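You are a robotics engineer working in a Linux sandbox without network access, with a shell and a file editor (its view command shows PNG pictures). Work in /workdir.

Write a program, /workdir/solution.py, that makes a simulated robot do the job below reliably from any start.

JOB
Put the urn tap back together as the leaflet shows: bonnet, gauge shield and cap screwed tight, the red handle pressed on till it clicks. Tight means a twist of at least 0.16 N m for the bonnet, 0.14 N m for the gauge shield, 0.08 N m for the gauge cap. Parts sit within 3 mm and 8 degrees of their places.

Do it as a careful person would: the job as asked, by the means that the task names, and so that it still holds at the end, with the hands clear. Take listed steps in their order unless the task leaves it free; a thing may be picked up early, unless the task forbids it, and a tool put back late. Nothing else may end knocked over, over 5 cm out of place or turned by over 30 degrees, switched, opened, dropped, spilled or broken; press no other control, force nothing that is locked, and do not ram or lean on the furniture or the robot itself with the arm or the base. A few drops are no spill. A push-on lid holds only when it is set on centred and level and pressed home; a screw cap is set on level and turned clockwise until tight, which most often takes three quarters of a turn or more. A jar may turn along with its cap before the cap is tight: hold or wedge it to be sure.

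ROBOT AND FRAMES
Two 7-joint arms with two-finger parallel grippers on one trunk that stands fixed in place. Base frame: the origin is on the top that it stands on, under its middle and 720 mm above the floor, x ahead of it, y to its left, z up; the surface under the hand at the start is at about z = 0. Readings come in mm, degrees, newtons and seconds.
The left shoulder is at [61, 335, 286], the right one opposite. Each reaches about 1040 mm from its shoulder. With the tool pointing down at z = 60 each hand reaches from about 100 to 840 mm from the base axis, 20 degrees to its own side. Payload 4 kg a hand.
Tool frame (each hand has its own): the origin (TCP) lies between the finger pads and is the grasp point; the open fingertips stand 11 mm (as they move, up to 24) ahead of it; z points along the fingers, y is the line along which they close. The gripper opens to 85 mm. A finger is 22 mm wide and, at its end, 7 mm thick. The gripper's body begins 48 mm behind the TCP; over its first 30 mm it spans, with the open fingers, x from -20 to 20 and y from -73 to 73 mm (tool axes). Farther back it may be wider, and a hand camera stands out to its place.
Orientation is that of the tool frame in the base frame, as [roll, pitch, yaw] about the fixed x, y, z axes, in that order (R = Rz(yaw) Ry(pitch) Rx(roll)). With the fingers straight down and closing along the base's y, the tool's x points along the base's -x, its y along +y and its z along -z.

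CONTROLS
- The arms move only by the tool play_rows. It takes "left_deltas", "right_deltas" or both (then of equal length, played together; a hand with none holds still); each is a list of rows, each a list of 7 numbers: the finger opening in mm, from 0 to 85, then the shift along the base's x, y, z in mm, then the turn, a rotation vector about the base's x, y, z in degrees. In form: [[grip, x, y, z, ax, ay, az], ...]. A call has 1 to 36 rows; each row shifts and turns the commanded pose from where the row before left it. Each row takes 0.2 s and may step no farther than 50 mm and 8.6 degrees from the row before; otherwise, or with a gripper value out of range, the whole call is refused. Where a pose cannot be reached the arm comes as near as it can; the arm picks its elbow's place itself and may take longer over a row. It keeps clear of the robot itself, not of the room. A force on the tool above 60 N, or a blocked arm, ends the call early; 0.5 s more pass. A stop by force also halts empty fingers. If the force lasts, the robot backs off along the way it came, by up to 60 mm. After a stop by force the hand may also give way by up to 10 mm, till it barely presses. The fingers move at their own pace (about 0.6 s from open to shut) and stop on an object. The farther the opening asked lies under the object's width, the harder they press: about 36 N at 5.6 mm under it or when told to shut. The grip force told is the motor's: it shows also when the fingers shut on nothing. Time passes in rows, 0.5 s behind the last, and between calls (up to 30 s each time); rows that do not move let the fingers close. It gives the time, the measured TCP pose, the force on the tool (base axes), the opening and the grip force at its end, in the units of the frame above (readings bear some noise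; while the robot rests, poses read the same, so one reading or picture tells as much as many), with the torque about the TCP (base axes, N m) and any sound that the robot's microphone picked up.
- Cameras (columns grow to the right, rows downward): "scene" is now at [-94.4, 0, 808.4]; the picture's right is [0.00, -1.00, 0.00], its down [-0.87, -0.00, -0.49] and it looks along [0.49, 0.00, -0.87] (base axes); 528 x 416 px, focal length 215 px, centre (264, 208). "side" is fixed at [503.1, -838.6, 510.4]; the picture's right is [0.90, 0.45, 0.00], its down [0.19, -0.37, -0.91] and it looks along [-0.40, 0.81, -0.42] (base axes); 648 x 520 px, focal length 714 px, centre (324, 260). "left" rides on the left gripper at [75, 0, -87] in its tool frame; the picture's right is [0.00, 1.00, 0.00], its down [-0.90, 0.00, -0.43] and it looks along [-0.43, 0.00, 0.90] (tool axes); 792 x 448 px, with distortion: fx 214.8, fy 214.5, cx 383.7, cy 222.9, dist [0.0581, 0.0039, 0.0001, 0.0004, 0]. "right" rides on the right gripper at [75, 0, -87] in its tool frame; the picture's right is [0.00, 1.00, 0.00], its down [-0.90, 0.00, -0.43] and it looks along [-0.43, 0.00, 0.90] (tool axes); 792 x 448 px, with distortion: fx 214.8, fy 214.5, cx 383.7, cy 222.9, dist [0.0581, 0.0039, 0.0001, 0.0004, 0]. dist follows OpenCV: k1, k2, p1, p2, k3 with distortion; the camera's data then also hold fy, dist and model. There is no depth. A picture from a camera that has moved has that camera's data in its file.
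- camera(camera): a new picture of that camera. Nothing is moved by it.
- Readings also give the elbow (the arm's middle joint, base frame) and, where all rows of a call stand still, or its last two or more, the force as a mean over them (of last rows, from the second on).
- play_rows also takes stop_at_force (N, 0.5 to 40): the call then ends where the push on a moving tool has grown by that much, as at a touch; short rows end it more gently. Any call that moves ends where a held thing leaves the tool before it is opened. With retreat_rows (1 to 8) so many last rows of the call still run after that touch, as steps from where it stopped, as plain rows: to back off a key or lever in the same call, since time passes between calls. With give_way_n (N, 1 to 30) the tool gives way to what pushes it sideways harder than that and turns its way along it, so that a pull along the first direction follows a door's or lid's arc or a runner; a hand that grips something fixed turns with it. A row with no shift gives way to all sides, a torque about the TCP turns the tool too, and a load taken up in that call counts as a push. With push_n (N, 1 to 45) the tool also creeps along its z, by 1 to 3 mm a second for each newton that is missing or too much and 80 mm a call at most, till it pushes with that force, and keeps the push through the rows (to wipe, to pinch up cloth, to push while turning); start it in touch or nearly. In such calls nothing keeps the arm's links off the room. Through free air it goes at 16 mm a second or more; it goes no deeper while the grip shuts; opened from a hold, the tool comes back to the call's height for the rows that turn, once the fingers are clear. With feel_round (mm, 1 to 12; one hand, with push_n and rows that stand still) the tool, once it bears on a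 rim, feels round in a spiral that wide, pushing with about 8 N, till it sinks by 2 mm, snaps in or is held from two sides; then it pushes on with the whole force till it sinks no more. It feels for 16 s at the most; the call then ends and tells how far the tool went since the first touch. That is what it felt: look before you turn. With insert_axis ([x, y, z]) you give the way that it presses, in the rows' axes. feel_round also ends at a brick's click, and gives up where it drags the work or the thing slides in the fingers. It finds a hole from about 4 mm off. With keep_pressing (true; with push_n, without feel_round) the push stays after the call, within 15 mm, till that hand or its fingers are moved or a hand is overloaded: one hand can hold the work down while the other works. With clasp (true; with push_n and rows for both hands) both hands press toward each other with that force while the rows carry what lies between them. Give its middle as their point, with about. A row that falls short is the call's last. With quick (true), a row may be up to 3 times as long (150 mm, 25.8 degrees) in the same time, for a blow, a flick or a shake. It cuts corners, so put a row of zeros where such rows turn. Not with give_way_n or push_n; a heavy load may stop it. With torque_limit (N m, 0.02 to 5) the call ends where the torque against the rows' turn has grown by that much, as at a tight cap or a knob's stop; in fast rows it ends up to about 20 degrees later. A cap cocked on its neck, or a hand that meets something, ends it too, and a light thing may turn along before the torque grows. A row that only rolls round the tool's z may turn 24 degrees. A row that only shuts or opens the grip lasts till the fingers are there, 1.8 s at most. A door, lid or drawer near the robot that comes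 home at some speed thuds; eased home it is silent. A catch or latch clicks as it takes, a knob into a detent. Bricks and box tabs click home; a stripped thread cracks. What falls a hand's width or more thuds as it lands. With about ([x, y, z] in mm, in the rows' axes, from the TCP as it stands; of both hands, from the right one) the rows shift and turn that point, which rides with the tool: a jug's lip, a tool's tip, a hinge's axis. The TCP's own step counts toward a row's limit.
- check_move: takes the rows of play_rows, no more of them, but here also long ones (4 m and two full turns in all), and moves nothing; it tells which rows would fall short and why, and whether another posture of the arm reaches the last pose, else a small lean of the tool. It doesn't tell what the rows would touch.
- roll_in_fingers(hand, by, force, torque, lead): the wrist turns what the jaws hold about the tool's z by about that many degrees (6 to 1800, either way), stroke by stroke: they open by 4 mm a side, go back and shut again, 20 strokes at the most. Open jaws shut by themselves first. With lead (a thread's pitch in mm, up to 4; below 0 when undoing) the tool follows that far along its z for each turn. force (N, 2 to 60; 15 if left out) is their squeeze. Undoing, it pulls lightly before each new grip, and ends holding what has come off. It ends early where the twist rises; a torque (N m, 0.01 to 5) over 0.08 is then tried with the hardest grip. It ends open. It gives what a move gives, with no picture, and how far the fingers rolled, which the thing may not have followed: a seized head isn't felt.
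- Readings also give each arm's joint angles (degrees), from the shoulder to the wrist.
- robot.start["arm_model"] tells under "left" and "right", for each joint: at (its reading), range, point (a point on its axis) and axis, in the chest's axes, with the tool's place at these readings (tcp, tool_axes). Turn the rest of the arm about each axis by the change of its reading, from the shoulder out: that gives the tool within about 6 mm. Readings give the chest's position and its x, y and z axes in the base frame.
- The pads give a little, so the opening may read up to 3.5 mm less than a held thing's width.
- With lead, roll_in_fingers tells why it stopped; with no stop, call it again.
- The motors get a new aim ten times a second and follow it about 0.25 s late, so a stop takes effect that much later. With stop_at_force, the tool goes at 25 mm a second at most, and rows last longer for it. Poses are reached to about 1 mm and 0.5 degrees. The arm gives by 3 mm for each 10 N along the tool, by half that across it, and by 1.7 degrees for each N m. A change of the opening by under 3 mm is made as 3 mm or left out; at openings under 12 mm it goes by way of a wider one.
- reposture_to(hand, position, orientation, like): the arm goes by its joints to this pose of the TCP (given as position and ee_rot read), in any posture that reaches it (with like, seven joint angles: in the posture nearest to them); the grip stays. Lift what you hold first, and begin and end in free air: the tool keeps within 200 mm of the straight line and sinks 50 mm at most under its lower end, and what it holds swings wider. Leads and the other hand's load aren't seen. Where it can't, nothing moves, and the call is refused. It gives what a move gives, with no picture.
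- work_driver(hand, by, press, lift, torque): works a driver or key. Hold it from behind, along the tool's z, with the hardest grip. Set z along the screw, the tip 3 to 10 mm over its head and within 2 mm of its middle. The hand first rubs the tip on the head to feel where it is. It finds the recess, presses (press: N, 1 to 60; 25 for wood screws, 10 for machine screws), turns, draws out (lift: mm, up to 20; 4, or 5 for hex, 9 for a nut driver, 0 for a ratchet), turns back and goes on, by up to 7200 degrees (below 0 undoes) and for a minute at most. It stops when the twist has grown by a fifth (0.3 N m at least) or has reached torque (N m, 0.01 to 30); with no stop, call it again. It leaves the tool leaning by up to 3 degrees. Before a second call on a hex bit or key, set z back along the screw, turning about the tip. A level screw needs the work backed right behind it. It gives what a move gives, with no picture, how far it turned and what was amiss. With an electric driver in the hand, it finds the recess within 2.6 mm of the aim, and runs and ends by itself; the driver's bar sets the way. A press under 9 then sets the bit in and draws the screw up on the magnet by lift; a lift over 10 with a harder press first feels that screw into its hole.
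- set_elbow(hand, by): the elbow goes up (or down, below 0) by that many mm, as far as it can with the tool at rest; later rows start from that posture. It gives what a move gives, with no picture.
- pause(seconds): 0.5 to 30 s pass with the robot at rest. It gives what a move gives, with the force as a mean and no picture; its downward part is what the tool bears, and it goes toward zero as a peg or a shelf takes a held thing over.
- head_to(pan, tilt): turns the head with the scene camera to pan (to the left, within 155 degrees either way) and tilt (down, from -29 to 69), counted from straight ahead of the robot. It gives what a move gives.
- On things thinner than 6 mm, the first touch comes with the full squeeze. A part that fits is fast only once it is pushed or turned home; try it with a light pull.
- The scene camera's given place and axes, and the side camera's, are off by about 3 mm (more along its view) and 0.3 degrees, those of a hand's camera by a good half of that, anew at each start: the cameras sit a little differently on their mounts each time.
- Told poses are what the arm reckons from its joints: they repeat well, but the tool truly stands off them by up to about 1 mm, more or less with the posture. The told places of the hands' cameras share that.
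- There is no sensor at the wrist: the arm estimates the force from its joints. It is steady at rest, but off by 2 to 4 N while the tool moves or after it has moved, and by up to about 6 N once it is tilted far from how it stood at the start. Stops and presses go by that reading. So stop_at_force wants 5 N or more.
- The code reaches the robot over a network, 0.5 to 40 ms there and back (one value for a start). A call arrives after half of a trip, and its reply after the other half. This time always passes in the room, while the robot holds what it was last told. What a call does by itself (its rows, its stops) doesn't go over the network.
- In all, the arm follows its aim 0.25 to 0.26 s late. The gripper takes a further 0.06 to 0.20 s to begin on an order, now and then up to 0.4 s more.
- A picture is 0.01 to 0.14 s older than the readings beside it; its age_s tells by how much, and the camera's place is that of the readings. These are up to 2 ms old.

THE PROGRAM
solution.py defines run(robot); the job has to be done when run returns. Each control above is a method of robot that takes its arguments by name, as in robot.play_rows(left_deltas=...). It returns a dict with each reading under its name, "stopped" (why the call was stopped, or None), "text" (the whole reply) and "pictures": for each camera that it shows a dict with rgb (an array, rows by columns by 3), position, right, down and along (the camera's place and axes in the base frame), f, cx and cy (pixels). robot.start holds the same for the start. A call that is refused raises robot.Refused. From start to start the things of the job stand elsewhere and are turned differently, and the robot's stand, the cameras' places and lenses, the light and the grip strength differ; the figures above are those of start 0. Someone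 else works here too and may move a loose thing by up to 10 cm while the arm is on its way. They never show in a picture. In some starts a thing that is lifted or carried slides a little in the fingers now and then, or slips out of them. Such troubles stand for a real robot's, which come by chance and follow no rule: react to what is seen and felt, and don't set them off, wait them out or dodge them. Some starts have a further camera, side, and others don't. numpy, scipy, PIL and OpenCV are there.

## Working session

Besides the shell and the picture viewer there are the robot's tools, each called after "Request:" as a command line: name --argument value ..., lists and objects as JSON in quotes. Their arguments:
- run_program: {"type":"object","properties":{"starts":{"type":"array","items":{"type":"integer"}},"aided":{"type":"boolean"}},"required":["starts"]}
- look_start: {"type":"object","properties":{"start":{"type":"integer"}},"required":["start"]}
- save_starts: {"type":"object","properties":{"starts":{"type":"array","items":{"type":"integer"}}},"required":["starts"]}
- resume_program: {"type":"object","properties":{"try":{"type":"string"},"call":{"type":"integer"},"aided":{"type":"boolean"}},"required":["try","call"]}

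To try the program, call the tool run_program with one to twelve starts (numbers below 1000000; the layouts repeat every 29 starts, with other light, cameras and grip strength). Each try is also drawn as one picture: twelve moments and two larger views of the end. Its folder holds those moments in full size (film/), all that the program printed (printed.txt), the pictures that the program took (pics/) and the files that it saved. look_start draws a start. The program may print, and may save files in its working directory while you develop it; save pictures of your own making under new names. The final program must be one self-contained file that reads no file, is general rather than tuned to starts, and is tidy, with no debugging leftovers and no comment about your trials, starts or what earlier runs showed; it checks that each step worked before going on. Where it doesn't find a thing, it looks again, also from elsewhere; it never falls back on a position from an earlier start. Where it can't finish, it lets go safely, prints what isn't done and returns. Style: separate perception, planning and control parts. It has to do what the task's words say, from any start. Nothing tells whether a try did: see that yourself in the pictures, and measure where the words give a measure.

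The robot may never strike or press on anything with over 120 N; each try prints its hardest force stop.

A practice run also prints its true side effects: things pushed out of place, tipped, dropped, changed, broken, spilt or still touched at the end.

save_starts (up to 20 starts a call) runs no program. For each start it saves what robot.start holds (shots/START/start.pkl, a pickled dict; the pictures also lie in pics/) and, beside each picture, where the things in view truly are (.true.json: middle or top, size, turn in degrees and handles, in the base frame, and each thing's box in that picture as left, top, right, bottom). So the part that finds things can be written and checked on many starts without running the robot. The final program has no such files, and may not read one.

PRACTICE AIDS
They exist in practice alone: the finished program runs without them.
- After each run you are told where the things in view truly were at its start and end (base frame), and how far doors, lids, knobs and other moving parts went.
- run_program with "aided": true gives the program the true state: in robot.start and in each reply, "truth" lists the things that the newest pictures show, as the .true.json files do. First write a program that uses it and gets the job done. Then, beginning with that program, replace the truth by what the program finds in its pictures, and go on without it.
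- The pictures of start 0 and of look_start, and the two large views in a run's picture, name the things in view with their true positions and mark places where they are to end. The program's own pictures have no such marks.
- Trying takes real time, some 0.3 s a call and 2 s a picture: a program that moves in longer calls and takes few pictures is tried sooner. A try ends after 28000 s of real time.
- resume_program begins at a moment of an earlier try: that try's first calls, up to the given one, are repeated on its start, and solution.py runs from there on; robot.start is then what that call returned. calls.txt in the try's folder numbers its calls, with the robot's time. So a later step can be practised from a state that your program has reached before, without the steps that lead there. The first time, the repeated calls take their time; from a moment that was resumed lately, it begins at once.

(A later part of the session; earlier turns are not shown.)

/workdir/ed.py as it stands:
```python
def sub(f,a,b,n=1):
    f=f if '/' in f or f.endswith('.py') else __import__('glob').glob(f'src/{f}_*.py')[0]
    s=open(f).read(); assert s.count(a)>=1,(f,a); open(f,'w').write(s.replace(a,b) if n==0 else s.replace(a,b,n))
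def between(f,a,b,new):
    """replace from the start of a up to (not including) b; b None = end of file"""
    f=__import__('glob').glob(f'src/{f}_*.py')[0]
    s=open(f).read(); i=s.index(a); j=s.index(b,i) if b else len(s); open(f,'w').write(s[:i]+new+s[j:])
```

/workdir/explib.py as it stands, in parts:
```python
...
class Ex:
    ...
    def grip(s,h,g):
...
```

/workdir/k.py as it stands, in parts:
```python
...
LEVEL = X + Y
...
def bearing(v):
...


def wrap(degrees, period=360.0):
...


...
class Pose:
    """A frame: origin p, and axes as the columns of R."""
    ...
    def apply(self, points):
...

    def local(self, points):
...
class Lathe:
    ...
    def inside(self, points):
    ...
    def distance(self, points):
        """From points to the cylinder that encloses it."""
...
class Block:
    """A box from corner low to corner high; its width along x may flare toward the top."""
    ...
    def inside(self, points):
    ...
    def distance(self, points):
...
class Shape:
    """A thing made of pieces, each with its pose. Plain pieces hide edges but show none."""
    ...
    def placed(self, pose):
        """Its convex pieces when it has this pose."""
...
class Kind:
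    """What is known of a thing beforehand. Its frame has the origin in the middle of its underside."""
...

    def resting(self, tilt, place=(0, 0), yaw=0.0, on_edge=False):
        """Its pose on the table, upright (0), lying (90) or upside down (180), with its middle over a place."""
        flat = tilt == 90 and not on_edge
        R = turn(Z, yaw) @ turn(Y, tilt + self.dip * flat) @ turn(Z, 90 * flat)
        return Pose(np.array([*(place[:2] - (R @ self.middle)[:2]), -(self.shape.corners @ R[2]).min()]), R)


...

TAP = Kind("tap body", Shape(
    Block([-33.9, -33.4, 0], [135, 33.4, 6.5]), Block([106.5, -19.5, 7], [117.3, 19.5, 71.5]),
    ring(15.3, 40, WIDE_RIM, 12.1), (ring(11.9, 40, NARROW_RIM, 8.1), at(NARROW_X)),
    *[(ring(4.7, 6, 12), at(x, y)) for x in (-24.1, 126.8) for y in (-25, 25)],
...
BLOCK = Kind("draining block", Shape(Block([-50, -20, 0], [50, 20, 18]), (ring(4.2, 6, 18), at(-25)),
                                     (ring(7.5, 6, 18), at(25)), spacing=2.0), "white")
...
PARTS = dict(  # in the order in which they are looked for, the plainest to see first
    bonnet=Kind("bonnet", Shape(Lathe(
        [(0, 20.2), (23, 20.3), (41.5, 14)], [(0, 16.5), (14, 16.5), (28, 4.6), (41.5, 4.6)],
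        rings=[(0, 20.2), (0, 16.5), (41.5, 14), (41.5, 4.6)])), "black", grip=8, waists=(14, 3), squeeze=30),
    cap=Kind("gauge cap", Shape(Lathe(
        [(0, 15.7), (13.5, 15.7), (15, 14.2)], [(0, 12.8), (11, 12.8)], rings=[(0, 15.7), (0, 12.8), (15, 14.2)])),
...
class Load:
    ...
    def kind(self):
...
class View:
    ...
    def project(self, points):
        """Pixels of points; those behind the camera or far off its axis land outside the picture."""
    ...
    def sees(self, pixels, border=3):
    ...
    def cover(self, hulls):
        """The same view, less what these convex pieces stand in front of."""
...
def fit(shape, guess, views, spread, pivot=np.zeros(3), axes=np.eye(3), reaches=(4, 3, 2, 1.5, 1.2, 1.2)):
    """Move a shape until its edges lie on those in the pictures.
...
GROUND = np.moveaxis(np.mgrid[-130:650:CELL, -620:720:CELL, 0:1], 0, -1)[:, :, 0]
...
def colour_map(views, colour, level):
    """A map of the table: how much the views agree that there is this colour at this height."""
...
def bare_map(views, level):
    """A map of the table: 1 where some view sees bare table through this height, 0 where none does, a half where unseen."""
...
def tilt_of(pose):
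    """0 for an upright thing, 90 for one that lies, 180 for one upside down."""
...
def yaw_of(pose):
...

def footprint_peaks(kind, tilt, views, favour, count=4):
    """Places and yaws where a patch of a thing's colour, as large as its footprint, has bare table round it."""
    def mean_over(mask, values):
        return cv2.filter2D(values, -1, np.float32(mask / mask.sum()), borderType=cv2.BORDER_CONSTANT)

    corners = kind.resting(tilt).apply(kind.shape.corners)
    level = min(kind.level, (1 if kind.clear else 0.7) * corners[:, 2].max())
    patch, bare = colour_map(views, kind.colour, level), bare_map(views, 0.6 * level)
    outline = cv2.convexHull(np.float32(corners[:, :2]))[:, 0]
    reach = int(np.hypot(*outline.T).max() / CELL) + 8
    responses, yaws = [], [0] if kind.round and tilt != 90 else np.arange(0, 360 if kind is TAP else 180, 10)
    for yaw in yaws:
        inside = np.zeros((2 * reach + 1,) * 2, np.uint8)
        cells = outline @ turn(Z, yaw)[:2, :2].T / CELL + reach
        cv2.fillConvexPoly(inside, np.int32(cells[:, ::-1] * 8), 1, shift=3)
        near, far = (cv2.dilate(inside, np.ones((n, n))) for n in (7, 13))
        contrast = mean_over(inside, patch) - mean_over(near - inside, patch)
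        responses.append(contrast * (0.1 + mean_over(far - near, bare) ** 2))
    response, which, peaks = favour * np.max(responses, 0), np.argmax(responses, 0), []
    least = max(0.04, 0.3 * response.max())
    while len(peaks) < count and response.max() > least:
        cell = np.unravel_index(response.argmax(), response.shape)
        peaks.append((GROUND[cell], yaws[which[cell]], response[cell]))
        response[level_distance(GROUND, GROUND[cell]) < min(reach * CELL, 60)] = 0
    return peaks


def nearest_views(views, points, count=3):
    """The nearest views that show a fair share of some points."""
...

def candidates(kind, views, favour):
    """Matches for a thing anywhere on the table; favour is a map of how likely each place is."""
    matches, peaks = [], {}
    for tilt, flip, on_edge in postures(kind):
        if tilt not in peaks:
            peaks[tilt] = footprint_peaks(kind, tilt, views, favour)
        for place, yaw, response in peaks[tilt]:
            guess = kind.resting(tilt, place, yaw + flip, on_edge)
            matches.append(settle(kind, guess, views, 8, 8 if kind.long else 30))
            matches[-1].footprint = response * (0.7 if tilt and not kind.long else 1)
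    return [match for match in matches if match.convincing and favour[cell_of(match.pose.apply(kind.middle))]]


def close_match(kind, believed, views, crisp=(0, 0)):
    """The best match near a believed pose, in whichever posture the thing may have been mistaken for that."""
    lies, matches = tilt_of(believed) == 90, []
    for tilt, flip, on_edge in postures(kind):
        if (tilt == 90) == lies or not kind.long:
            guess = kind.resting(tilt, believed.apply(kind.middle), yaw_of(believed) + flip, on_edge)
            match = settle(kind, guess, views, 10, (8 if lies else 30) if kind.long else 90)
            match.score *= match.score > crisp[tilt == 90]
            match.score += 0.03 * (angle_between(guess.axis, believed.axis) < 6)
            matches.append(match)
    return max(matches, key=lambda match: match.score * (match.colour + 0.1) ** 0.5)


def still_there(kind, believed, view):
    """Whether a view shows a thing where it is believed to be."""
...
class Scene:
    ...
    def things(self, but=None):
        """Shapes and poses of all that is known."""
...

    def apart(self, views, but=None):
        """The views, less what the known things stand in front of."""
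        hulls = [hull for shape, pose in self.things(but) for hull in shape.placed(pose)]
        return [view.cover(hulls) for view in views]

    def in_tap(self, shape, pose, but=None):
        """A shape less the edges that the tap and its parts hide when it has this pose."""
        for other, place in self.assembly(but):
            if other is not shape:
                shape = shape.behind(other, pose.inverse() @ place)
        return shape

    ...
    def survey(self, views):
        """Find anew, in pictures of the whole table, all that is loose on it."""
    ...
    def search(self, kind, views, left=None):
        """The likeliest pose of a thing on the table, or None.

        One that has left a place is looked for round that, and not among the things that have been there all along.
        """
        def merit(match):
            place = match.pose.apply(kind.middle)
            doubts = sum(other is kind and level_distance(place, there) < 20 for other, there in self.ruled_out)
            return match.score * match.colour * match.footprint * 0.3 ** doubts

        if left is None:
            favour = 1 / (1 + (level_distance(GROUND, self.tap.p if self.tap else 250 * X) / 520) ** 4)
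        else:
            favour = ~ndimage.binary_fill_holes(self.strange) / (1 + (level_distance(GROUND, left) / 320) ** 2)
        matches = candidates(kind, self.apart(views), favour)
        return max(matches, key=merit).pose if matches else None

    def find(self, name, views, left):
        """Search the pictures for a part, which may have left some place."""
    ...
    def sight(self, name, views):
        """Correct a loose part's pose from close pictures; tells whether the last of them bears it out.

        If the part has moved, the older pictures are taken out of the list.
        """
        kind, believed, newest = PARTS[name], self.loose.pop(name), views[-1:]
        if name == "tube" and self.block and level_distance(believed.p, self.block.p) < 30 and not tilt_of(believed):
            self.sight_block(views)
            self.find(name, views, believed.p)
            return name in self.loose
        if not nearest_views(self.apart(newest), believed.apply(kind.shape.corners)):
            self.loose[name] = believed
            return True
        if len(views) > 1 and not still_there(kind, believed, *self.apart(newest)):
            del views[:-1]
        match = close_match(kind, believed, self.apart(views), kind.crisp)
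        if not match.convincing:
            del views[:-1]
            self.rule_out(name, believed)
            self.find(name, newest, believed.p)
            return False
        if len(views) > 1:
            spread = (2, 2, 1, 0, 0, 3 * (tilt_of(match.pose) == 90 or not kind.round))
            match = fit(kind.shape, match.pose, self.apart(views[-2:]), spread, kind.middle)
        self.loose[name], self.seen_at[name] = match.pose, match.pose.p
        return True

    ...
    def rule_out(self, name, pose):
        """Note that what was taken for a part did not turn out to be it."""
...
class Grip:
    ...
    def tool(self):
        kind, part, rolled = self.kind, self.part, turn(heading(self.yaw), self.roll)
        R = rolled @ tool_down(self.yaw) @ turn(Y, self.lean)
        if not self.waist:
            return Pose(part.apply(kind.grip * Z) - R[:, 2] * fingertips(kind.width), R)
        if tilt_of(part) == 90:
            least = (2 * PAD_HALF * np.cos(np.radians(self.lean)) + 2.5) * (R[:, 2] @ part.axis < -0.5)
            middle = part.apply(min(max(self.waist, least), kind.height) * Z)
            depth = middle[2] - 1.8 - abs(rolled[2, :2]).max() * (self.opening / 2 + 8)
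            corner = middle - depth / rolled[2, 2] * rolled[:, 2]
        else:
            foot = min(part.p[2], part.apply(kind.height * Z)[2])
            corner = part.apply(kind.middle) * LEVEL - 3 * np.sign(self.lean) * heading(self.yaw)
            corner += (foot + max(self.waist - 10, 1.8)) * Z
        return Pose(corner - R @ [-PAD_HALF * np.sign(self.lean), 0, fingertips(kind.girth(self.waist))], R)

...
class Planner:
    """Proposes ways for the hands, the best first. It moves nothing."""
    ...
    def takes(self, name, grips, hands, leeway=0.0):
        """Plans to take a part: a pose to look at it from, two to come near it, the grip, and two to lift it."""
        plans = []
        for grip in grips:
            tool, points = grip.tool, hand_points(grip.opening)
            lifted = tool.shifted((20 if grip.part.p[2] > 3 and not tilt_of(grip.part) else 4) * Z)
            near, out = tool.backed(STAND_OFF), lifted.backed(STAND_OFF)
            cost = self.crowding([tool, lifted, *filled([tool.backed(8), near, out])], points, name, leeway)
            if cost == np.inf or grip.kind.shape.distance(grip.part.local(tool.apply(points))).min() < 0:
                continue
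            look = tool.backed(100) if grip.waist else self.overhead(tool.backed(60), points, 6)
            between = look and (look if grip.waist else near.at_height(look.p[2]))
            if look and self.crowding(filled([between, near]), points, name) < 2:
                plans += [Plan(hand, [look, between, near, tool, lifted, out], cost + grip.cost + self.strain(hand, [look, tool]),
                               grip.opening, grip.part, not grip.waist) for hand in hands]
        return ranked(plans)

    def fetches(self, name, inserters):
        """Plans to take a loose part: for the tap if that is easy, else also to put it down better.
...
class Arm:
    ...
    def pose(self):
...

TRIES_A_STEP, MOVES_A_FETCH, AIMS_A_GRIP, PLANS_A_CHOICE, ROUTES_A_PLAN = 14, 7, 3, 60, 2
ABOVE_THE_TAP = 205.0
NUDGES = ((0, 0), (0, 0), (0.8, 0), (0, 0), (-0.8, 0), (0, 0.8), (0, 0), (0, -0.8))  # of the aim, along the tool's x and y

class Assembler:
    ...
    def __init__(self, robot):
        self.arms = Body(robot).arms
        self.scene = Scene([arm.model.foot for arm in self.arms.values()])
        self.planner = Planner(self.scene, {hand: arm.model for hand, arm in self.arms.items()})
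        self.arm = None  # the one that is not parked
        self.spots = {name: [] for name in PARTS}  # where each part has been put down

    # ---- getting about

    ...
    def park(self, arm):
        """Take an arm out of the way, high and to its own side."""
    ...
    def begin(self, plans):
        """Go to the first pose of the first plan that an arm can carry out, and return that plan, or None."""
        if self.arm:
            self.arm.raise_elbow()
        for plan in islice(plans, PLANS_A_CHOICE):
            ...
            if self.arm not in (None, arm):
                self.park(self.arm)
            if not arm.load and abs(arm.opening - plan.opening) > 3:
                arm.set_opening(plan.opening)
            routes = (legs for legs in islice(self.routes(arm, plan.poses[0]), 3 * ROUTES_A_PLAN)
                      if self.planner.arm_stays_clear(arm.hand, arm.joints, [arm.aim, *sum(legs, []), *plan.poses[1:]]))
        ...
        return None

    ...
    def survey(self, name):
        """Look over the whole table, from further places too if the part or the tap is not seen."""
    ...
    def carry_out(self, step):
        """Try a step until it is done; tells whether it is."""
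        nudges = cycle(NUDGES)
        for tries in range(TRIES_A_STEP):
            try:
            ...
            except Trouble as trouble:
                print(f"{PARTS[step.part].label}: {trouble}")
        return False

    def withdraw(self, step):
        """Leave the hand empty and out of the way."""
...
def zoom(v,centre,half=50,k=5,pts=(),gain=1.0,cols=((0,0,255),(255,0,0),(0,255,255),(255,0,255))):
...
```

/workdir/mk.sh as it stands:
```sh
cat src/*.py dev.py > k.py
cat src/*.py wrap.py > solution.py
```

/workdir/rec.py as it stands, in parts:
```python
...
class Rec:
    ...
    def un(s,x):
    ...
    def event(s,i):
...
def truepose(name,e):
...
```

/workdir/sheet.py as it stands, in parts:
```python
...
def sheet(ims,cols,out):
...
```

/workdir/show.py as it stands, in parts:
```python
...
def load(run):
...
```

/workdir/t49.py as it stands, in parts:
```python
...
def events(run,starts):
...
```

View /workdir/v/probe.png

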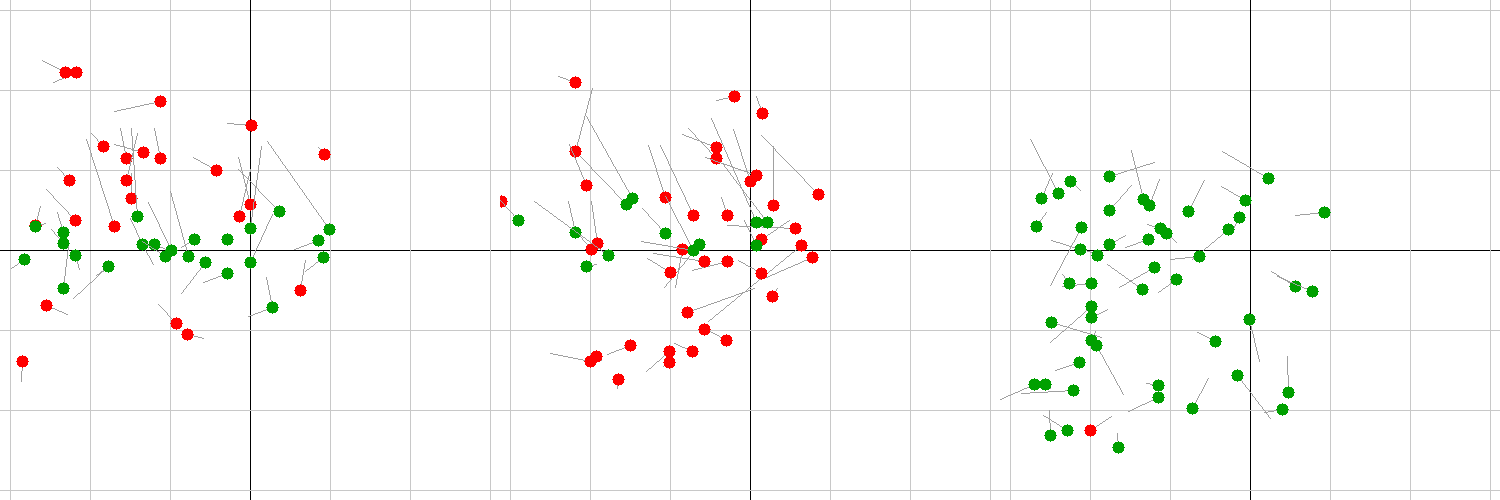

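```bash
cd /workdir && d=runs/053_start14; awk '$1>=1 && $1<=85' $d/trace.txt | sed 's/ q \[[^]]*\]//; s/array//' | cut -c1-190 | awk 'NR<14 || NR>44'
```

```text
  1  675.2 l play (2, ([0., 0., 6.]))  -> [229.2 -78.4 124. ] F [0.3 1.1 0.4] w 12.0 21.1   
  2  676.0 l play (1, ([-1.6, -0.3,  0. ]))  -> [226.9 -78.7 123.8] F [0.5 0.8 1.3] w 12.0 21.2   
  3  677.3 l play (4, ([ 0.,  0., -4.])) {'stop_at_force': 6.0} -> [227.  -78.7 119.8] F [0.6 1.6 2. ] w 12.0 20.9   
  4  678.9 l play (5, ([ 0. ,  0. , -4.5])) {'stop_at_force': 6.0} -> [227.3 -79.2 115.4] F [0.7 1.3 0.5] w 12.0 21.0   
  5  680.0 l play (3, ([0. , 0. , 8.5]))  -> [227.3 -78.4 124.3] F [ 1.3 -1.1 -0.8] w 12.0 20.8   
  6  680.7 l play (1, ([-0.8,  0.8,  0. ]))  -> [226.2 -78.6 123.9] F [ 1.1 -0.5 -0.2] w 12.0 21.2   
  7  682.0 l play (4, ([ 0.,  0., -4.])) {'stop_at_force': 6.0} -> [226.4 -78.2 119.7] F [1.6 0.8 0.9] w 12.0 21.0   
  8  683.7 l play (5, ([ 0. ,  0. , -4.5])) {'stop_at_force': 6.0} -> [226.5 -78.4 118.1] F [0.2 2.7 2. ] w 12.0 21.2 stopped in row 5 (left hand): the force on the tool changed by as much a
  9  700.8 l play (3, ([0., 0., 0.])) {'push_n': 8, 'feel_round': 2} -> [226.4 -78.8 116.4] F [ 5.3 -0.4  6.6] w 12.0 21.3   
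  9  700.8 FEEL 8 [-1.9  1.6 -0.2] [-1.7  2.   1.5] 17.1 12.0 ft joints allow a turn about the tool's z of: [260.0, -190.0] the left tool went since the first touch: [-0.2, -0.1, -1.5] chest
 10  701.9 l play (3, ([0. , 0. , 7.5]))  -> [223.7 -75.9 119.5] F [ 1.2 -0.2  0.7] w 12.0 21.7   
 11  703.7 l play (6, ([0., 0., 0.]))  -> [223.8 -76.  119.9] F [ 1.  -0.2  0.8] w 12.0 21.5   
 12  705.6 l play (7, ([ 2.6, -2.8,  4. ]))  -> [226.4 -79.1 123.7] F [ 0.8 -0.2  0.8] w 12.0 21.4   
 44  743.6 l play (4, ([ 0. ,  0. , 54.6]))  -> [228.  -76.8 170. ] F [-0.2  1.2  0.1] w 11.5 21.8   
 45  745.9 l play (9, ([-88.5, -92.1,   0. ]))  -> [ 139.6 -169.8  169.2] F [0.7 0.5 0.6] w 11.5 21.2   
 46  748.3 l play (9, ([   0.,    0., -125.]))  -> [ 140.1 -168.9   44.2] F [ 0.2 -0.2  1.8] w 11.5 21.5   
 47  750.0 l play (6, ([  0.,   0., -17.])) {'stop_at_force': 6.0} -> [ 139.6 -169.4   27.9] F [0.2 1.1 1.6] w 11.5 21.7   
 48  751.1 l play (1, ([0., 0., 0.]))  -> [ 139.6 -169.4   27.8] F [0.3 0.4 0.6] w 28.0 0.1   
 49  752.8 l play (1, ([0., 0., 0.]))  -> [ 139.5 -169.5   27.7] F [0.3 0.4 0.9] w 12.8 0.1 stopped in row 1 (left hand): the held thing left the tool; the commanded pose is now the   
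 50  754.1 l play (1, ([0.2, 0.6, 0.3]))  -> [ 139.3 -168.1   27.8] F [0.1 0.4 0.9] w 13.1 6.5   
 51  755.4 l play (4, ([0., 0., 0.]))  -> [ 139.2 -168.2   27.8] F [0.1 0.5 1. ] w 13.1 5.4   
 51  755.4 GRIP 12 13.1 5.4
 52  757.9 l play (10, ([  0.,   0., 142.]))  -> [ 139.9 -168.9  170.2] F [-0.8  0.7  0.1] w 13.1 6.1   
 53  760.3 l play (9, ([89.3, 90.3,  0. ]))  -> [229.1 -78.3 170.1] F [0.3 0.4 1.4] w 13.1 6.6   
 54  761.4 l play (3, ([  0. ,   0. , -42.1]))  -> [228.9 -78.5 127.8] F [0.8 0.2 0.7] w 13.1 6.3   
 55  761.4 PIC 0 left
 56  762.4 l play (2, ([ 0.,  0., -4.]))  -> [229.4 -78.5 123.9] F [0.1 0.1 0.5] w 13.1 6.2   
 57  763.1 l play (1, ([0.4, 0.6, 0. ]))  -> [229.4 -78.5 123.8] F [0.1 0.1 0.6] w 13.1 6.5   
 58  764.5 l play (4, ([ 0.,  0., -4.])) {'stop_at_force': 6.0} -> [229.3 -77.6 120.2] F [-0.5 -0.4  0.1] w 13.1 6.2   
 59  766.0 l play (5, ([ 0. ,  0. , -4.5])) {'stop_at_force': 6.0} -> [229.4 -79.1 117.7] F [0.3 0.4 4. ] w 13.1 5.5   
 59  766.0 PROBE 12 [-0.5 -0.9 -2.3] [0.6 0.1 0.2] True 13.1 5.5
 60  767.2 l play (3, ([0. , 0. , 8.5]))  -> [229.4 -77.5 124. ] F [0.9 0.3 0.6] w 11.2 0.1 stopped in row 3 (left hand): the held thing left the tool; the commanded pose is now the   
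 61  767.9 l play (1, ([ 0. , -0.5, -0.1]))  -> [229.4 -77.5 124. ] F [0.9 0.3 0.5] w 11.2 0.0   
 62  768.6 l play (1, ([-2.3, -1. ,  0. ]))  -> [227.5 -78.6 123.9] F [-0.1  0.5 -0.7] w 11.2 0.1   
 63  770.0 l play (4, ([ 0.,  0., -4.])) {'stop_at_force': 6.0} -> [227.4 -79.1 120.3] F [ 0.4  0.4 -0.1] w 11.2 0.0   
 64  771.5 l play (5, ([ 0. ,  0. , -4.5])) {'stop_at_force': 6.0} -> [227.9 -79.1 118.9] F [0.9 0.4 1.1] w 11.2 0.6 stopped in row 5 (left hand): the force on the tool changed by as much as
 64  771.5 PROBE 12 [-0.8  1.5 -2.4] [-0.4  1.1 -1. ] False 11.2 0.6
 65  772.4 l play (2, ([0., 0., 5.]))  -> [227.6 -78.9 124.2] F [ 0.4  1.6 -0.7] w 11.2 0.0   
 66  773.1 l play (1, ([ 1. , -0.4,  0. ]))  -> [227.7 -78.9 124. ] F [ 0.3  1.5 -0.6] w 11.2 0.1   
 67  774.5 l play (4, ([ 0.,  0., -4.])) {'stop_at_force': 6.0} -> [228.3 -79.7 120. ] F [-0.2  0.6  0.1] w 11.2 0.2   
 68  776.0 l play (5, ([ 0. ,  0. , -4.5])) {'stop_at_force': 6.0} -> [228.8 -79.2 116.8] F [1.8 2.1 3.3] w 11.5 0.9   
 68  776.0 PROBE 12 [ 0.3  1.3 -2.1] [0.3 0.6 1.1] True 11.5 0.9
 69  777.1 l play (3, ([0. , 0. , 8.5]))  -> [228.4 -79.1 123.8] F [ 0.1  0.1 -0.8] w 11.2 0.0   
 70  777.9 l play (1, ([0., 2., 0.]))  -> [228.6 -77.3 123.9] F [ 0.2  0.9 -0.7] w 11.2 0.0   
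 71  779.2 l play (4, ([ 0.,  0., -4.])) {'stop_at_force': 6.0} -> [228.7 -77.6 119.9] F [-0.3  1.6 -0.4] w 11.2 0.1   
 72  780.7 l play (5, ([ 0. ,  0. , -4.5])) {'stop_at_force': 6.0} -> [228.4 -78.  117.3] F [-0.8  0.3  3.6] w 11.2 0.3   
 72  780.7 PROBE 12 [-0.9 -0.5 -2. ] [-0.8  0.   0.6] True 11.2 0.3
 73  781.9 l play (3, ([0. , 0. , 8.5]))  -> [228.3 -77.2 124.5] F [-0.8 -0.1 -0.5] w 11.2 0.0   
 74  782.6 l play (1, ([-2.5, -0.7,  0. ]))  -> [225.8 -78.1 124. ] F [ 0.  -0.2  0.6] w 11.2 0.0   
 75  783.9 l play (4, ([ 0.,  0., -4.])) {'stop_at_force': 6.0} -> [225.8 -78.4 120.3] F [-0.5  0.8  0.4] w 11.2 0.1   
 76  785.5 l play (5, ([ 0. ,  0. , -4.5])) {'stop_at_force': 6.0} -> [226.  -78.5 119.6] F [0.  1.6 1.6] w 11.2 0.1 stopped in row 5 (left hand): the force on the tool changed by as much as
 76  785.5 PROBE 12 [-2.4  2.2 -2.4] [-2.2  2.1 -1.7] False 11.2 0.1
 77  786.4 l play (2, ([0. , 0. , 4.3]))  -> [225.9 -78.4 124.6] F [-0.4  1.4 -0.4] w 11.2 0.0   
 78  787.4 l play (2, ([3.3, 1.5, 0. ]))  -> [229.4 -76.9 124.2] F [0.  2.5 0.8] w 11.2 0.0   
 79  788.7 l play (4, ([ 0.,  0., -4.])) {'stop_at_force': 6.0} -> [229.3 -76.8 119.6] F [0.4 0.8 0.4] w 11.2 0.0   
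 80  790.2 l play (5, ([ 0. ,  0. , -4.5])) {'stop_at_force': 6.0} -> [229.3 -76.9 117.6] F [0.7 1.9 5.7] w 11.2 0.0   
 80  790.2 PROBE 12 [-1.1 -1.5 -1.7] [-1.  -1.4  0.3] True 11.2 0.0
 81  791.4 l play (3, ([0. , 0. , 8.5]))  -> [228.8 -76.9 124.2] F [1.8 0.2 0.8] w 11.2 0.1   
 82  792.1 l play (1, ([-1.4, -1.8,  0. ]))  -> [227.1 -78.8 124.2] F [0.4 0.6 0.5] w 11.2 0.1   
 83  793.4 l play (4, ([ 0.,  0., -4.])) {'stop_at_force': 6.0} -> [227.3 -78.7 119.7] F [-0.3  1.1  0.3] w 11.2 0.0   
 84  795.0 l play (5, ([ 0. ,  0. , -4.5])) {'stop_at_force': 6.0} -> [228.2 -78.4 117.4] F [-0.7  2.2 -0.4] w 11.2 1.2 stopped in row 5 (left hand): the force on the tool changed by as much
 84  795.0 PROBE 12 [-1.1  1.3 -1.8] [-0.7  0.4  0.5] False 11.2 1.2
 85  796.2 l play (3, ([0. , 0. , 6.5]))  -> [227.4 -78.8 125.2] F [-0.3  0.  -0.2] w 11.2 0.0   
```

```bash
cd /workdir && cat > t110.py <<'EOF'
from rec import *
import re
rows=[]
for d in sorted(glob.glob('runs/04[3-9]_start*')+glob.glob('runs/05[01]_start*')):
    try: D=pickle.load(open(d+'/rec.pkl','rb'))
    except Exception as e: continue
    ev=D['events']
    for i,e in enumerate(ev):
        if e['what']=='sight_target' and e['args'][0][1]=='seal' and i+1<len(ev) and ev[i+1]['what']=='sight_load':
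            a=ev[i+1]['args']; load=Pose(*a[0][2][1:]); tool=Pose(*a[2][1:]); meets=e['result'][0]
            u=tool.apply(load.p); off=(u-meets)@tool.R
            ok=u[2]<meets[2]-2
            rows.append((d[5:],i+1,ok)); print(d[5:],i+1,'OK ' if ok else 'MISS','off',off.round(1),'held',load.p.round(1),'yaw-tap %.0f'%wrap(bearing(tool.R[:,0])-yaw_of(Pose(*e['state']['tap'][1:]))),'w',a[3])
pickle.dump(rows,open('sealrows.pkl','wb'))
EOF
python3 t110.py
```

```text
049_start0 49 MISS off [0.4 0.3 0.1] held [-0.4 -0.  29.2] yaw-tap 45 w 11.9
049_start0 53 MISS off [ 0.4 -0.   1.1] held [-0.4 -0.  29.2] yaw-tap 45 w 11.9
049_start0 57 MISS off [0.9 0.3 0.7] held [-0.4 -0.  29.2] yaw-tap 45 w 11.9
049_start0 65 MISS off [0.5 0.  1.2] held [-0.1  0.  28.5] yaw-tap 45 w 11.9
049_start0 69 OK  off [-0.7  0.2  4.1] held [-0.1  0.  28.5] yaw-tap 45 w 11.9
049_start1 53 OK  off [0.1 0.1 3.9] held [ 0.7  0.  28.2] yaw-tap 45 w 12.5
049_start12 55 OK  off [-0.1  0.1  2.9] held [ 0.2  0.  28.9] yaw-tap 150 w 12.0
049_start19 55 OK  off [ 0.4 -0.1  3.3] held [-0.2  0.  28.9] yaw-tap 45 w 12.0
049_start2 53 OK  off [-0.1  0.4  4.1] held [ 0.7  0.  29. ] yaw-tap 45 w 12.4
049_start21 49 OK  off [0.4 0.1 3.6] held [-1.  -0.  28.1] yaw-tap 45 w 12.9
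049_start27 59 OK  off [-0.1  0.   3.7] held [-0.3  0.  28.6] yaw-tap 45 w 12.3
049_start28 52 OK  off [0.1 0.1 3.3] held [ 0.3  0.  28.7] yaw-tap 45 w 13.3
049_start3 51 OK  off [-0.1  0.4  3.3] held [ 0.6 -0.  28.5] yaw-tap 150 w 12.4
049_start6 66 MISS off [-0.6 -0.   0.6] held [ 1.  -0.  28.4] yaw-tap 45 w 12.5
049_start6 70 MISS off [ 0.9  0.1 -0.1] held [ 1.1  0.2 27.9] yaw-tap 45 w 12.5
049_start6 74 OK  off [0.7 0.  3.1] held [ 1.1  0.2 27.9] yaw-tap 45 w 12.5
050_start10 110 OK  off [ 0.1 -0.1  3.4] held [ 0.4  0.  27.9] yaw-tap 45 w 12.3
050_start11 84 MISS off [0.2 0.1 1.3] held [-0.1  0.  28.4] yaw-tap 45 w 12.1
050_start11 88 OK  off [ 0.3 -0.1  4.1] held [-0.1  0.  28.4] yaw-tap 45 w 12.1
050_start8 131 OK  off [0.1 0.2 3.4] held [-0.1 -0.  29. ] yaw-tap 45 w 12.9
050_start9 104 OK  off [-0.2  0.   4.2] held [-0.1 -0.  28.6] yaw-tap 45 w 12.2
051_start14 49 MISS off [ 0.5 -0.2  0.6] held [ 1.  -0.  27.9] yaw-tap 45 w 12.0
051_start14 53 MISS off [ 0.2  0.4 -0.2] held [ 1.  -0.  27.9] yaw-tap 45 w 12.0
051_start14 57 MISS off [0.7 0.1 0.4] held [ 1.  -0.  27.9] yaw-tap 45 w 11.5
051_start19 62 OK  off [0.  0.3 3.6] held [ 0.2  0.  28. ] yaw-tap 150 w 12.4
051_start20 50 OK  off [0.  0.  3.7] held [ 0.9  0.  28.4] yaw-tap 150 w 12.0
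051_start33 59 OK  off [0.3 0.2 3.6] held [ 1.  -0.  28.2] yaw-tap 45 w 12.1
051_start39 57 OK  off [0.8 0.2 2.5] held [-0.2  0.  28.3] yaw-tap 45 w 11.8
051_start39 68 OK  off [-0.5 -0.5  3.5] held [ 0.2  0.  28.1] yaw-tap 150 w 11.8
051_start42 53 OK  off [-0.  -0.3  3.4] held [ 0.1  0.  27.9] yaw-tap 45 w 12.5
051_start45 59 OK  off [0.8 0.1 3.4] held [ 0.1 -0.  27.7] yaw-tap 150 w 12.3
051_start46 49 OK  off [0.3 0.1 3.2] held [-0.3 -0.  28.6] yaw-tap 45 w 12.8
051_start47 54 OK  off [ 0.5 -0.1  3.8] held [-0.4 -0.  27.8] yaw-tap 45 w 12.0
051_start51 53 OK  off [-0.1  0.2  3.5] held [ 0.4 -0.  28.3] yaw-tap 45 w 12.3
051_start52 49 MISS off [-0.2 -0.2 -0.8] held [ 0.3 -0.  28.9] yaw-tap 45 w 12.2
051_start52 53 MISS off [-0.4 -0.3 -0.1] held [ 0.3 -0.  28.9] yaw-tap 45 w 12.2
051_start52 57 OK  off [ 1.5 -0.2  4.2] held [ 0.3 -0.  28.9] yaw-tap 45 w 12.2
```

```bash
cd /workdir && cat > fix12.py <<'EOF'
from ed import *
# aims
sub('p','TRIES_A_STEP, MOVES_A_FETCH, AIMS_A_GRIP, PLANS_A_CHOICE, ROUTES_A_PLAN = 14, 7, 3, 60, 2',
 'TRIES_A_STEP, SURVEYS_A_STEP, MOVES_A_FETCH, AIMS_A_GRIP, PLANS_A_CHOICE, ROUTES_A_PLAN = 14, 12, 7, 4, 60, 2')
sub('p','NUDGES = ((0, 0), (0, 0), (0.8, 0), (0, 0), (-0.8, 0), (0, 0.8), (0, 0), (0, -0.8))  # of the aim, along the tool\'s x and y',
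 '# Shifts of the aim along the tool\'s x and y. The fingers centre a part along y, so x is the less certain.\n'
 'NUDGES = ((0, 0), (-0.8, 0), (0.8, 0), (0, 0.6), (0, 0), (0.8, 0), (-0.8, 0), (0, -0.6))')
sub('p','''  # where each part has been put down
''','''  # where each part has been put down
        self.surveys = 0  # how often the table has been looked over in this step
''')
sub('p','''            self.park(self.arm)
        views = []
''','''            self.park(self.arm)
        self.surveys += 1
        views = []
''')
sub('p','''        nudges = cycle(NUDGES)
''','''        nudges, self.surveys = cycle(NUDGES), 0
''')
sub('p','''                print(f"{PARTS[step.part].label}: {trouble}")
''','''                print(f"{PARTS[step.part].label}: {trouble}")
            if self.surveys >= SURVEYS_A_STEP:
                break
''')
# z spread
sub('g','spread = (2, 2, 1, 0, 0, 3 *','spread = (2, 2, 0.5, 0, 0, 3 *')
# plate
sub('c','''    def resting(self, tilt, place=(0, 0), yaw=0.0, on_edge=False):
        """Its pose on the table, upright (0), lying (90) or upside down (180), with its middle over a place."""''',
'''    def resting(self, tilt, place=np.zeros(3), yaw=0.0, on_edge=False):
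        """Its pose when it rests with its middle over a place: upright (0), lying (90) or upside down (180)."""''')
sub('c','''        return Pose(np.array([*(place[:2] - (R @ self.middle)[:2]), -(self.shape.corners @ R[2]).min()]), R)
''','''        return Pose(place - R @ self.middle * LEVEL - (self.shape.corners @ R[2]).min() * Z, R)

    def place(self, pose):
        """The place under its middle, on the table or on the tap's base plate, when it rests in this pose."""
        raised = pose.apply(self.shape.corners)[:, 2].min() > 0.7 * PLATE_TOP
        return pose.apply(self.middle) * LEVEL + raised * PLATE_TOP * Z
''')
sub('c','''
TAP = Kind("tap body", Shape(
    Block([-33.9, -33.4, 0], [135, 33.4, 6.5]), Block''','''PLATE, PLATE_TOP = Block([-33.9, -33.4, 0], [135, 33.4, 6.5]), 8.0

TAP = Kind("tap body", Shape(
    PLATE, Block''')
sub('g','def footprint_peaks(kind, tilt, views, favour, count=4):','def footprint_peaks(kind, tilt, views, favour, floor, count=4):')
sub('g','colour_map(views, kind.colour, level), bare_map(views, 0.6 * level)','colour_map(views, kind.colour, floor + level), bare_map(views, floor + 0.6 * level)')
sub('g','peaks.append((GROUND[cell], yaws','peaks.append((GROUND[cell] + floor * Z, yaws')
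sub('g','''def candidates(kind, views, favour):
    """Matches for a thing anywhere on the table; favour''','''def candidates(kind, views, favour, floor=0.0):
    """Matches for a thing that rests anywhere at the height floor; favour''')
sub('g','footprint_peaks(kind, tilt, views, favour)','footprint_peaks(kind, tilt, views, favour, floor)')
sub('g','kind.resting(tilt, believed.apply(kind.middle), yaw_of','kind.resting(tilt, kind.place(believed), yaw_of')
between('g','    def apart(self','    def in_tap','''    def apart(self, views, floor=0.0):
        """The views, less what the known things stand in front of where they rise above some floor."""
        hulls = [hull for shape, pose in self.things() for hull in shape.placed(pose) if hull[:, 2].max() > floor]
        return [view.cover(hulls) for view in views]

''')
sub('g','''        matches = candidates(kind, self.apart(views), favour)
''','''        matches = candidates(kind, self.apart(views), favour)
        if left is not None and PLATE.distance(self.tap.local(left * LEVEL)) < 120:
            matches += candidates(kind, self.apart(views, PLATE_TOP), favour * PLATE.inside(self.tap.local(GROUND + 3 * Z)), PLATE_TOP)
''')
between('g','        if not nearest_views(self.apart(newest)','        self.loose[name], self.seen_at','''        floor = kind.place(believed)[2]
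        if not nearest_views(self.apart(newest, floor), believed.apply(kind.shape.corners)):
            self.loose[name] = believed
            return True
        if len(views) > 1 and not still_there(kind, believed, *self.apart(newest, floor)):
            del views[:-1]
        match = close_match(kind, believed, self.apart(views, floor), kind.crisp)
        if not match.convincing:
            del views[:-1]
            self.rule_out(name, believed)
            self.find(name, newest, believed.p)
            return False
        if len(views) > 1:
            spread = (2, 2, 0.5, 0, 0, 3 * (tilt_of(match.pose) == 90 or not kind.round))
            match = fit(kind.shape, match.pose, self.apart(views[-2:], floor), spread, kind.middle)
''')
sub('i','depth = middle[2] - 1.8 -','depth = middle[2] - kind.place(part)[2] - 1.8 -')
sub('i','20 if grip.part.p[2] > 3 and not tilt_of(grip.part) else 4','20 if grip.kind.clear and not tilt_of(grip.part) else 4')
EOF
cp -r src src_bak_053 && python3 fix12.py && grep -n "apart(" src/*.py && grep -n "resting(" src/*.py mc.py && sh mk.sh && cat > t111.py <<'EOF'
from rec import *
import k
R=Rec(51,14)
c0=k.candidates
def c1(kind,views,favour,floor=0.):
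    m=c0(kind,views,favour,floor)
    if kind is not BLOCK: print(kind.label,floor,[(x.pose.apply(kind.middle).round(0).tolist(),tilt_of(x.pose),round(x.score,2),round(float(x.colour),2),round(float(x.footprint),2)) for x in m])
    return m
k.candidates=c1
for i in (64,65):
    sc,args,e=R.event(i); print(i,e['what'],len(args[0]))
    if e['what']=='survey': sc.survey(*args); print(sc.loose.get('seal'),truepose('seal',e))
sc,args,e=R.event(64)
vs=args[0]+[R.un(v) for v in R.events[62]['args'][1]+R.events[63]['args'][1]]
cv2.imwrite('v/plate.png',sheet([zoom(v,[235,1,12],40,4) for v in vs if v.sees(v.project(np.array([235,1,12.])))],4))
EOF
cat sheet.py; time python3 t111.py
```

```text
src/g_find.py:164:    def apart(self, views, floor=0.0):
src/g_find.py:204:        views = self.apart(views)
src/g_find.py:224:        matches = candidates(kind, self.apart(views), favour)
src/g_find.py:226:            matches += candidates(kind, self.apart(views, PLATE_TOP), favour * PLATE.inside(self.tap.local(GROUND + 3 * Z)), PLATE_TOP)
src/g_find.py:254:        if not nearest_views(self.apart(newest, floor), believed.apply(kind.shape.corners)):
src/g_find.py:257:        if len(views) > 1 and not still_there(kind, believed, *self.apart(newest, floor)):
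src/g_find.py:259:        match = close_match(kind, believed, self.apart(views, floor), kind.crisp)
src/g_find.py:267:            match = fit(kind.shape, match.pose, self.apart(views[-2:], floor), spread, kind.middle)
src/g_find.py:274:        match = settle(BLOCK, believed, self.apart(views[-1:]), 6, 4)
src/g_find.py:276:            self.block = fit(BLOCK.shape, match.pose, self.apart(views), (2, 2, 1, 0, 0, 2)).pose
src/c_models.py:47:    def resting(self, tilt, place=np.zeros(3), yaw=0.0, on_edge=False):
src/g_find.py:35:    corners = kind.resting(tilt).apply(kind.shape.corners)
src/g_find.py:86:            guess = kind.resting(tilt, place, yaw + flip, on_edge)
src/g_find.py:97:            guess = kind.resting(tilt, kind.place(believed), yaw_of(believed) + flip, on_edge)
src/i_plan.py:231:                    plans.append(Plan(hand, poses, cost, opening + 12, kind.resting(tilt_of(part), spot, yaw_of(part))))
mc.py:20:        else: sc.loose[n]=k.resting(90*(T[n]['tilt']>45),c,T[n]['yaw']-90)
import cv2,sys,numpy as np,pickle
def sheet(ims,cols,out):
    h=max(i.shape[0] for i in ims);w=max(i.shape[1] for i in ims)
    rows=(len(ims)+cols-1)//cols
    S=np.zeros((rows*h,cols*w,3),np.uint8)
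    for k,i in enumerate(ims):
        S[k//cols*h:k//cols*h+i.shape[0],k%cols*w:k%cols*w+i.shape[1]]=i
    cv2.imwrite(out,S)
if __name__=='__main__':
    sheet([cv2.imread(f'shots/{s}/pics/000_scene.png') for s in (1,2,3,9,10,24)],3,'v/a.png')
    sheet([cv2.imread(f'shots/{s}/pics/000_side.png') for s in (1,2,3,9,10,24)],3,'v/b.png')
64 survey 8
gauge cap 0.0 [([143.0, -289.0, 8.0], 0, np.float64(0.8), 0.85, 0.77), ([334.0, -466.0, 8.0], 0, np.float64(0.43), 0.65, 0.46), ([146.0, -284.0, 15.0], 90, np.float64(0.32), 0.85, 0.37), ([335.0, -462.0, 15.0], 90, np.float64(0.31), 0.61, 0.2), ([148.0, -288.0, 15.0], 90, np.float64(0.31), 0.88, 0.37), ([145.0, -288.0, 8.0], 180, np.float64(0.52), 0.83, 0.54), ([336.0, -466.0, 8.0], 180, np.float64(0.3), 0.65, 0.32)]
gauge seal 0.0 []
gauge seal 8.0 [([235.0, 1.0, 12.0], 0, np.float64(0.82), 0.32, 0.05)]
gauge shield 0.0 [([94.0, 86.0, 14.0], 90, np.float64(0.3), 0.79, 0.77), ([97.0, 88.0, 14.0], 90, np.float64(0.52), 0.87, 0.77)]
Pose(p=array([234.82,   0.87,   8.16]), R=array([[ 1., -0.,  0.],
       [ 0.,  1., -0.],
       [-0.,  0.,  1.]])) [235.   1.  12.]
65 survey 18
gauge cap 0.0 [([143.0, -289.0, 8.0], 0, np.float64(0.81), 0.91, 0.8), ([333.0, -466.0, 8.0], 0, np.float64(0.46), 0.67, 0.5), ([145.0, -287.0, 15.0], 90, np.float64(0.27), 0.89, 0.37), ([335.0, -464.0, 15.0], 90, np.float64(0.3), 0.67, 0.23), ([147.0, -289.0, 15.0], 90, np.float64(0.3), 0.89, 0.37), ([142.0, -290.0, 7.0], 180, np.float64(0.42), 0.9, 0.56), ([335.0, -467.0, 8.0], 180, np.float64(0.33), 0.69, 0.35)]
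gauge seal 0.0 [([359.0, 385.0, 7.0], 90, np.float64(0.4), 0.26, 0.04), ([387.0, 384.0, 7.0], 90, np.float64(0.42), 0.3, 0.04)]
gauge seal 8.0 [([235.0, 1.0, 12.0], 0, np.float64(0.78), 0.42, 0.06), ([235.0, 1.0, 15.0], 90, np.float64(0.38), 0.52, 0.06)]
gauge shield 0.0 [([95.0, 88.0, 14.0], 90, np.float64(0.3), 0.87, 0.78), ([98.0, 89.0, 14.0], 90, np.float64(0.49), 0.9, 0.78)]
Pose(p=array([234.57,   1.02,   8.05]), R=array([[ 1., -0., -0.],
       [ 0.,  1.,  0.],
       [ 0., -0.,  1.]])) [235.   1.  12.]Traceback (most recent call last):
  File "/workdir/t111.py", line 15, in <module>
    cv2.imwrite('v/plate.png',sheet([zoom(v,[235,1,12],40,4) for v in vs if v.sees(v.project(np.array([235,1,12.])))],4))
                              ~~~~~^^^^^^^^^^^^^^^^^^^^^^^^^^^^^^^^^^^^^^^^^^^^^^^^^^^^^^^^^^^^^^^^^^^^^^^^^^^^^^^^^^^^^
TypeError: sheet() missing 1 required positional argument: 'out'

real	0m23.213s
user	0m20.442s
sys	0m2.666s
```

```bash
cd /workdir && python3 - <<'EOF'
from ed import *
sub('g','''    patch, bare = colour_map(views, kind.colour, floor + level), bare_map(views, floor + 0.6 * level)
''','''    patch = colour_map(views, kind.colour, floor + level)
    bare = np.full_like(patch, 0.5) if floor else bare_map(views, 0.6 * level)
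''')
sub('mc.py',"k.resting(90*(T[n]['tilt']>45),c,","k.resting(90*(T[n]['tilt']>45),np.array(c)*LEVEL,")
sub('t111.py',"cv2.imwrite('v/plate.png',sheet([zoom(v,[235,1,12],40,4) for v in vs if v.sees(v.project(np.array([235,1,12.])))],4))","sheet([zoom(v,[235,1,12],40,4) for v in vs if v.sees(v.project(np.array([235,1,12.])))],4,'v/plate.png')")
EOF
sh mk.sh; cat > t112.py <<'EOF'
from rec import *
R=Rec(51,14)
sc,args,e=R.event(64); sc.survey(*args)
P=Planner(sc,R.A)
t=time.time()
for p in islice(P.fetches('seal',['left','right']),12): print(p.hand,round(p.cost,1),p.direct,p.poses[3].p,p.poses[3].axis,'%.1f'%(time.time()-t))
EOF
cat > t113.py <<'EOF'
from rec import *
for d in sorted(glob.glob('runs/05[01]_start*')):
    R=Rec(int(d[5:8]),d.split('start')[1]) if 'start14' not in d else None
    if not R: continue
    idx=[i for i,e in enumerate(R.events) if e['what']=='survey']
    for i in sorted({idx[0],idx[-1]}):
        sc,args,e=R.event(i); sc.survey(*args)
        views=sc.apart(args[0],PLATE_TOP); fav=1.0*PLATE.inside(sc.tap.local(GROUND+3*Z))
        for n,kind in PARTS.items():
            if n in sc.fitted: continue
            m=candidates(kind,views,fav,PLATE_TOP)
            if m: print(d[5:],i,n,[(sc.tap.local(x.pose.apply(kind.middle)).round(0).tolist(),tilt_of(x.pose),round(float(x.score),2),round(float(x.colour),2),round(float(x.footprint),2)) for x in m][:3],flush=True)
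EOF
(python3 t113.py > o1.txt 2>&1 &) ; python3 t111.py | grep seal; python3 t112.py; sleep 200; cat o1.txt | cut -c1-220
```

```text
gauge seal 0.0 []
gauge seal 8.0 [([235.0, 1.0, 12.0], 0, np.float64(0.82), 0.32, 0.12)]
gauge seal 0.0 [([359.0, 385.0, 7.0], 90, np.float64(0.4), 0.26, 0.04), ([387.0, 384.0, 7.0], 90, np.float64(0.42), 0.3, 0.04)]
gauge seal 8.0 [([235.0, 1.0, 12.0], 0, np.float64(0.78), 0.42, 0.13), ([236.0, 4.0, 15.0], 90, np.float64(0.51), 0.35, 0.08)]
left 7.9 False [241.79   7.84  35.91] [-0.44 -0.44 -0.78] 7.1
right 8.1 False [241.79   7.84  35.91] [-0.44 -0.44 -0.78] 7.1
left 8.3 False [242.43   8.48  35.66] [-0.46 -0.46 -0.75] 7.1
right 8.4 False [234.82  10.73  35.91] [-0.   -0.63 -0.78] 7.1
left 6.5 False [236.42   6.84  36.61] [-0.13 -0.5  -0.86] 10.8
left 6.7 False [241.79   7.84  35.91] [-0.44 -0.44 -0.78] 10.8
right 6.9 False [241.79   7.84  35.91] [-0.44 -0.44 -0.78] 10.8
left 7.0 False [242.43   8.48  35.66] [-0.46 -0.46 -0.75] 10.8
left 7.2 False [237.91   6.22  36.61] [-0.26 -0.45 -0.86] 10.8
right 7.3 False [234.82  10.73  35.91] [-0.   -0.63 -0.78] 10.8
left 7.6 False [244.14   6.25  35.66] [-0.57 -0.33 -0.75] 10.8
right 9.1 False [232.26  10.39  35.91] [ 0.16 -0.61 -0.78] 10.8
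050_start10 0 shield [([44.0, -17.0, 56.0], 0, 0.31, 0.53, 0.06), ([45.0, -17.0, 22.0], 90, 0.32, 0.34, 0.08)]
050_start10 0 spring [([37.0, -27.0, 16.0], 0, 0.4, 0.8, 0.2), ([59.0, -27.0, 16.0], 0, 0.48, 0.78, 0.19), ([29.0, -24.0, 15.0], 90, 0.32, 0.79, 0.14)]
050_start11 0 shield [([63.0, -17.0, 56.0], 0, 0.36, 0.55, 0.07), ([50.0, -19.0, 22.0], 90, 0.36, 0.48, 0.09), ([52.0, -18.0, 22.0], 90, 0.46, 0.49, 0.09)]
050_start11 0 spring [([33.0, -27.0, 16.0], 0, 0.41, 0.82, 0.18), ([60.0, -24.0, 16.0], 0, 0.47, 0.81, 0.18), ([32.0, -25.0, 15.0], 90, 0.39, 0.76, 0.13)]
050_start11 11 shield [([46.0, -14.0, 56.0], 0, 0.33, 0.6, 0.07), ([77.0, -16.0, 56.0], 0, 0.3, 0.45, 0.04), ([48.0, -19.0, 22.0], 90, 0.27, 0.34, 0.09)]
050_start11 11 spring [([32.0, -26.0, 16.0], 0, 0.37, 0.82, 0.19), ([70.0, -27.0, 16.0], 0, 0.4, 0.74, 0.18), ([31.0, 10.0, 16.0], 0, 0.28, 0.43, 0.08)]
050_start5 0 shield [([57.0, -18.0, 56.0], 0, 0.27, 0.69, 0.09), ([9.0, 20.0, 22.0], 90, 0.31, 0.33, 0.06), ([10.0, 20.0, 22.0], 90, 0.36, 0.33, 0.06)]
050_start5 0 spring [([29.0, -25.0, 16.0], 0, 0.28, 0.88, 0.18), ([68.0, -25.0, 16.0], 0, 0.35, 0.89, 0.18), ([67.0, -28.0, 15.0], 90, 0.62, 0.79, 0.13)]
050_start5 0 tube [([46.0, -22.0, 58.0], 0, 0.31, 0.59, 0.05)]
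050_start5 60 shield [([46.0, -17.0, 56.0], 0, 0.32, 0.72, 0.1), ([91.0, -20.0, 22.0], 90, 0.32, 0.49, 0.05)]
050_start5 60 spring [([32.0, -27.0, 16.0], 0, 0.33, 0.89, 0.18), ([68.0, -28.0, 16.0], 0, 0.39, 0.84, 0.17), ([22.0, 9.0, 16.0], 0, 0.27, 0.71, 0.09)]
050_start7 0 shield [([41.0, -17.0, 56.0], 0, 0.31, 0.58, 0.06), ([29.0, -18.0, 22.0], 90, 0.47, 0.54, 0.09), ([22.0, -18.0, 22.0], 90, 0.31, 0.37, 0.09)]
050_start7 0 spring [([29.0, -25.0, 16.0], 0, 0.51, 0.85, 0.2), ([59.0, -24.0, 16.0], 0, 0.31, 0.83, 0.19), ([29.0, -24.0, 15.0], 90, 0.41, 0.81, 0.14)]
050_start7 37 shield [([44.0, -18.0, 56.0], 0, 0.33, 0.55, 0.06)]
050_start7 37 spring [([29.0, -24.0, 16.0], 0, 0.45, 0.87, 0.2), ([62.0, -24.0, 16.0], 0, 0.43, 0.85, 0.19), ([29.0, -24.0, 15.0], 90, 0.46, 0.83, 0.14)]
050_start8 0 shield [([70.0, -21.0, 22.0], 90, 0.34, 0.46, 0.09), ([70.0, -19.0, 22.0], 90, 0.41, 0.46, 0.09)]
050_start8 0 spring [([34.0, -26.0, 16.0], 0, 0.36, 0.85, 0.19), ([60.0, -28.0, 16.0], 0, 0.43, 0.82, 0.18), ([34.0, -29.0, 15.0], 90, 0.32, 0.76, 0.14)]
050_start8 0 tube [([28.0, -24.0, 58.0], 0, 0.45, 0.48, 0.05), ([54.0, -28.0, 58.0], 0, 0.41, 0.5, 0.05)]
050_start8 96 shield [([71.0, -21.0, 22.0], 90, 0.38, 0.48, 0.09), ([70.0, -19.0, 22.0], 90, 0.43, 0.48, 0.09)]
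050_start8 96 spring [([33.0, -25.0, 16.0], 0, 0.34, 0.84, 0.19), ([67.0, -26.0, 16.0], 0, 0.4, 0.85, 0.18), ([35.0, -29.0, 15.0], 90, 0.34, 0.74, 0.14)]
```

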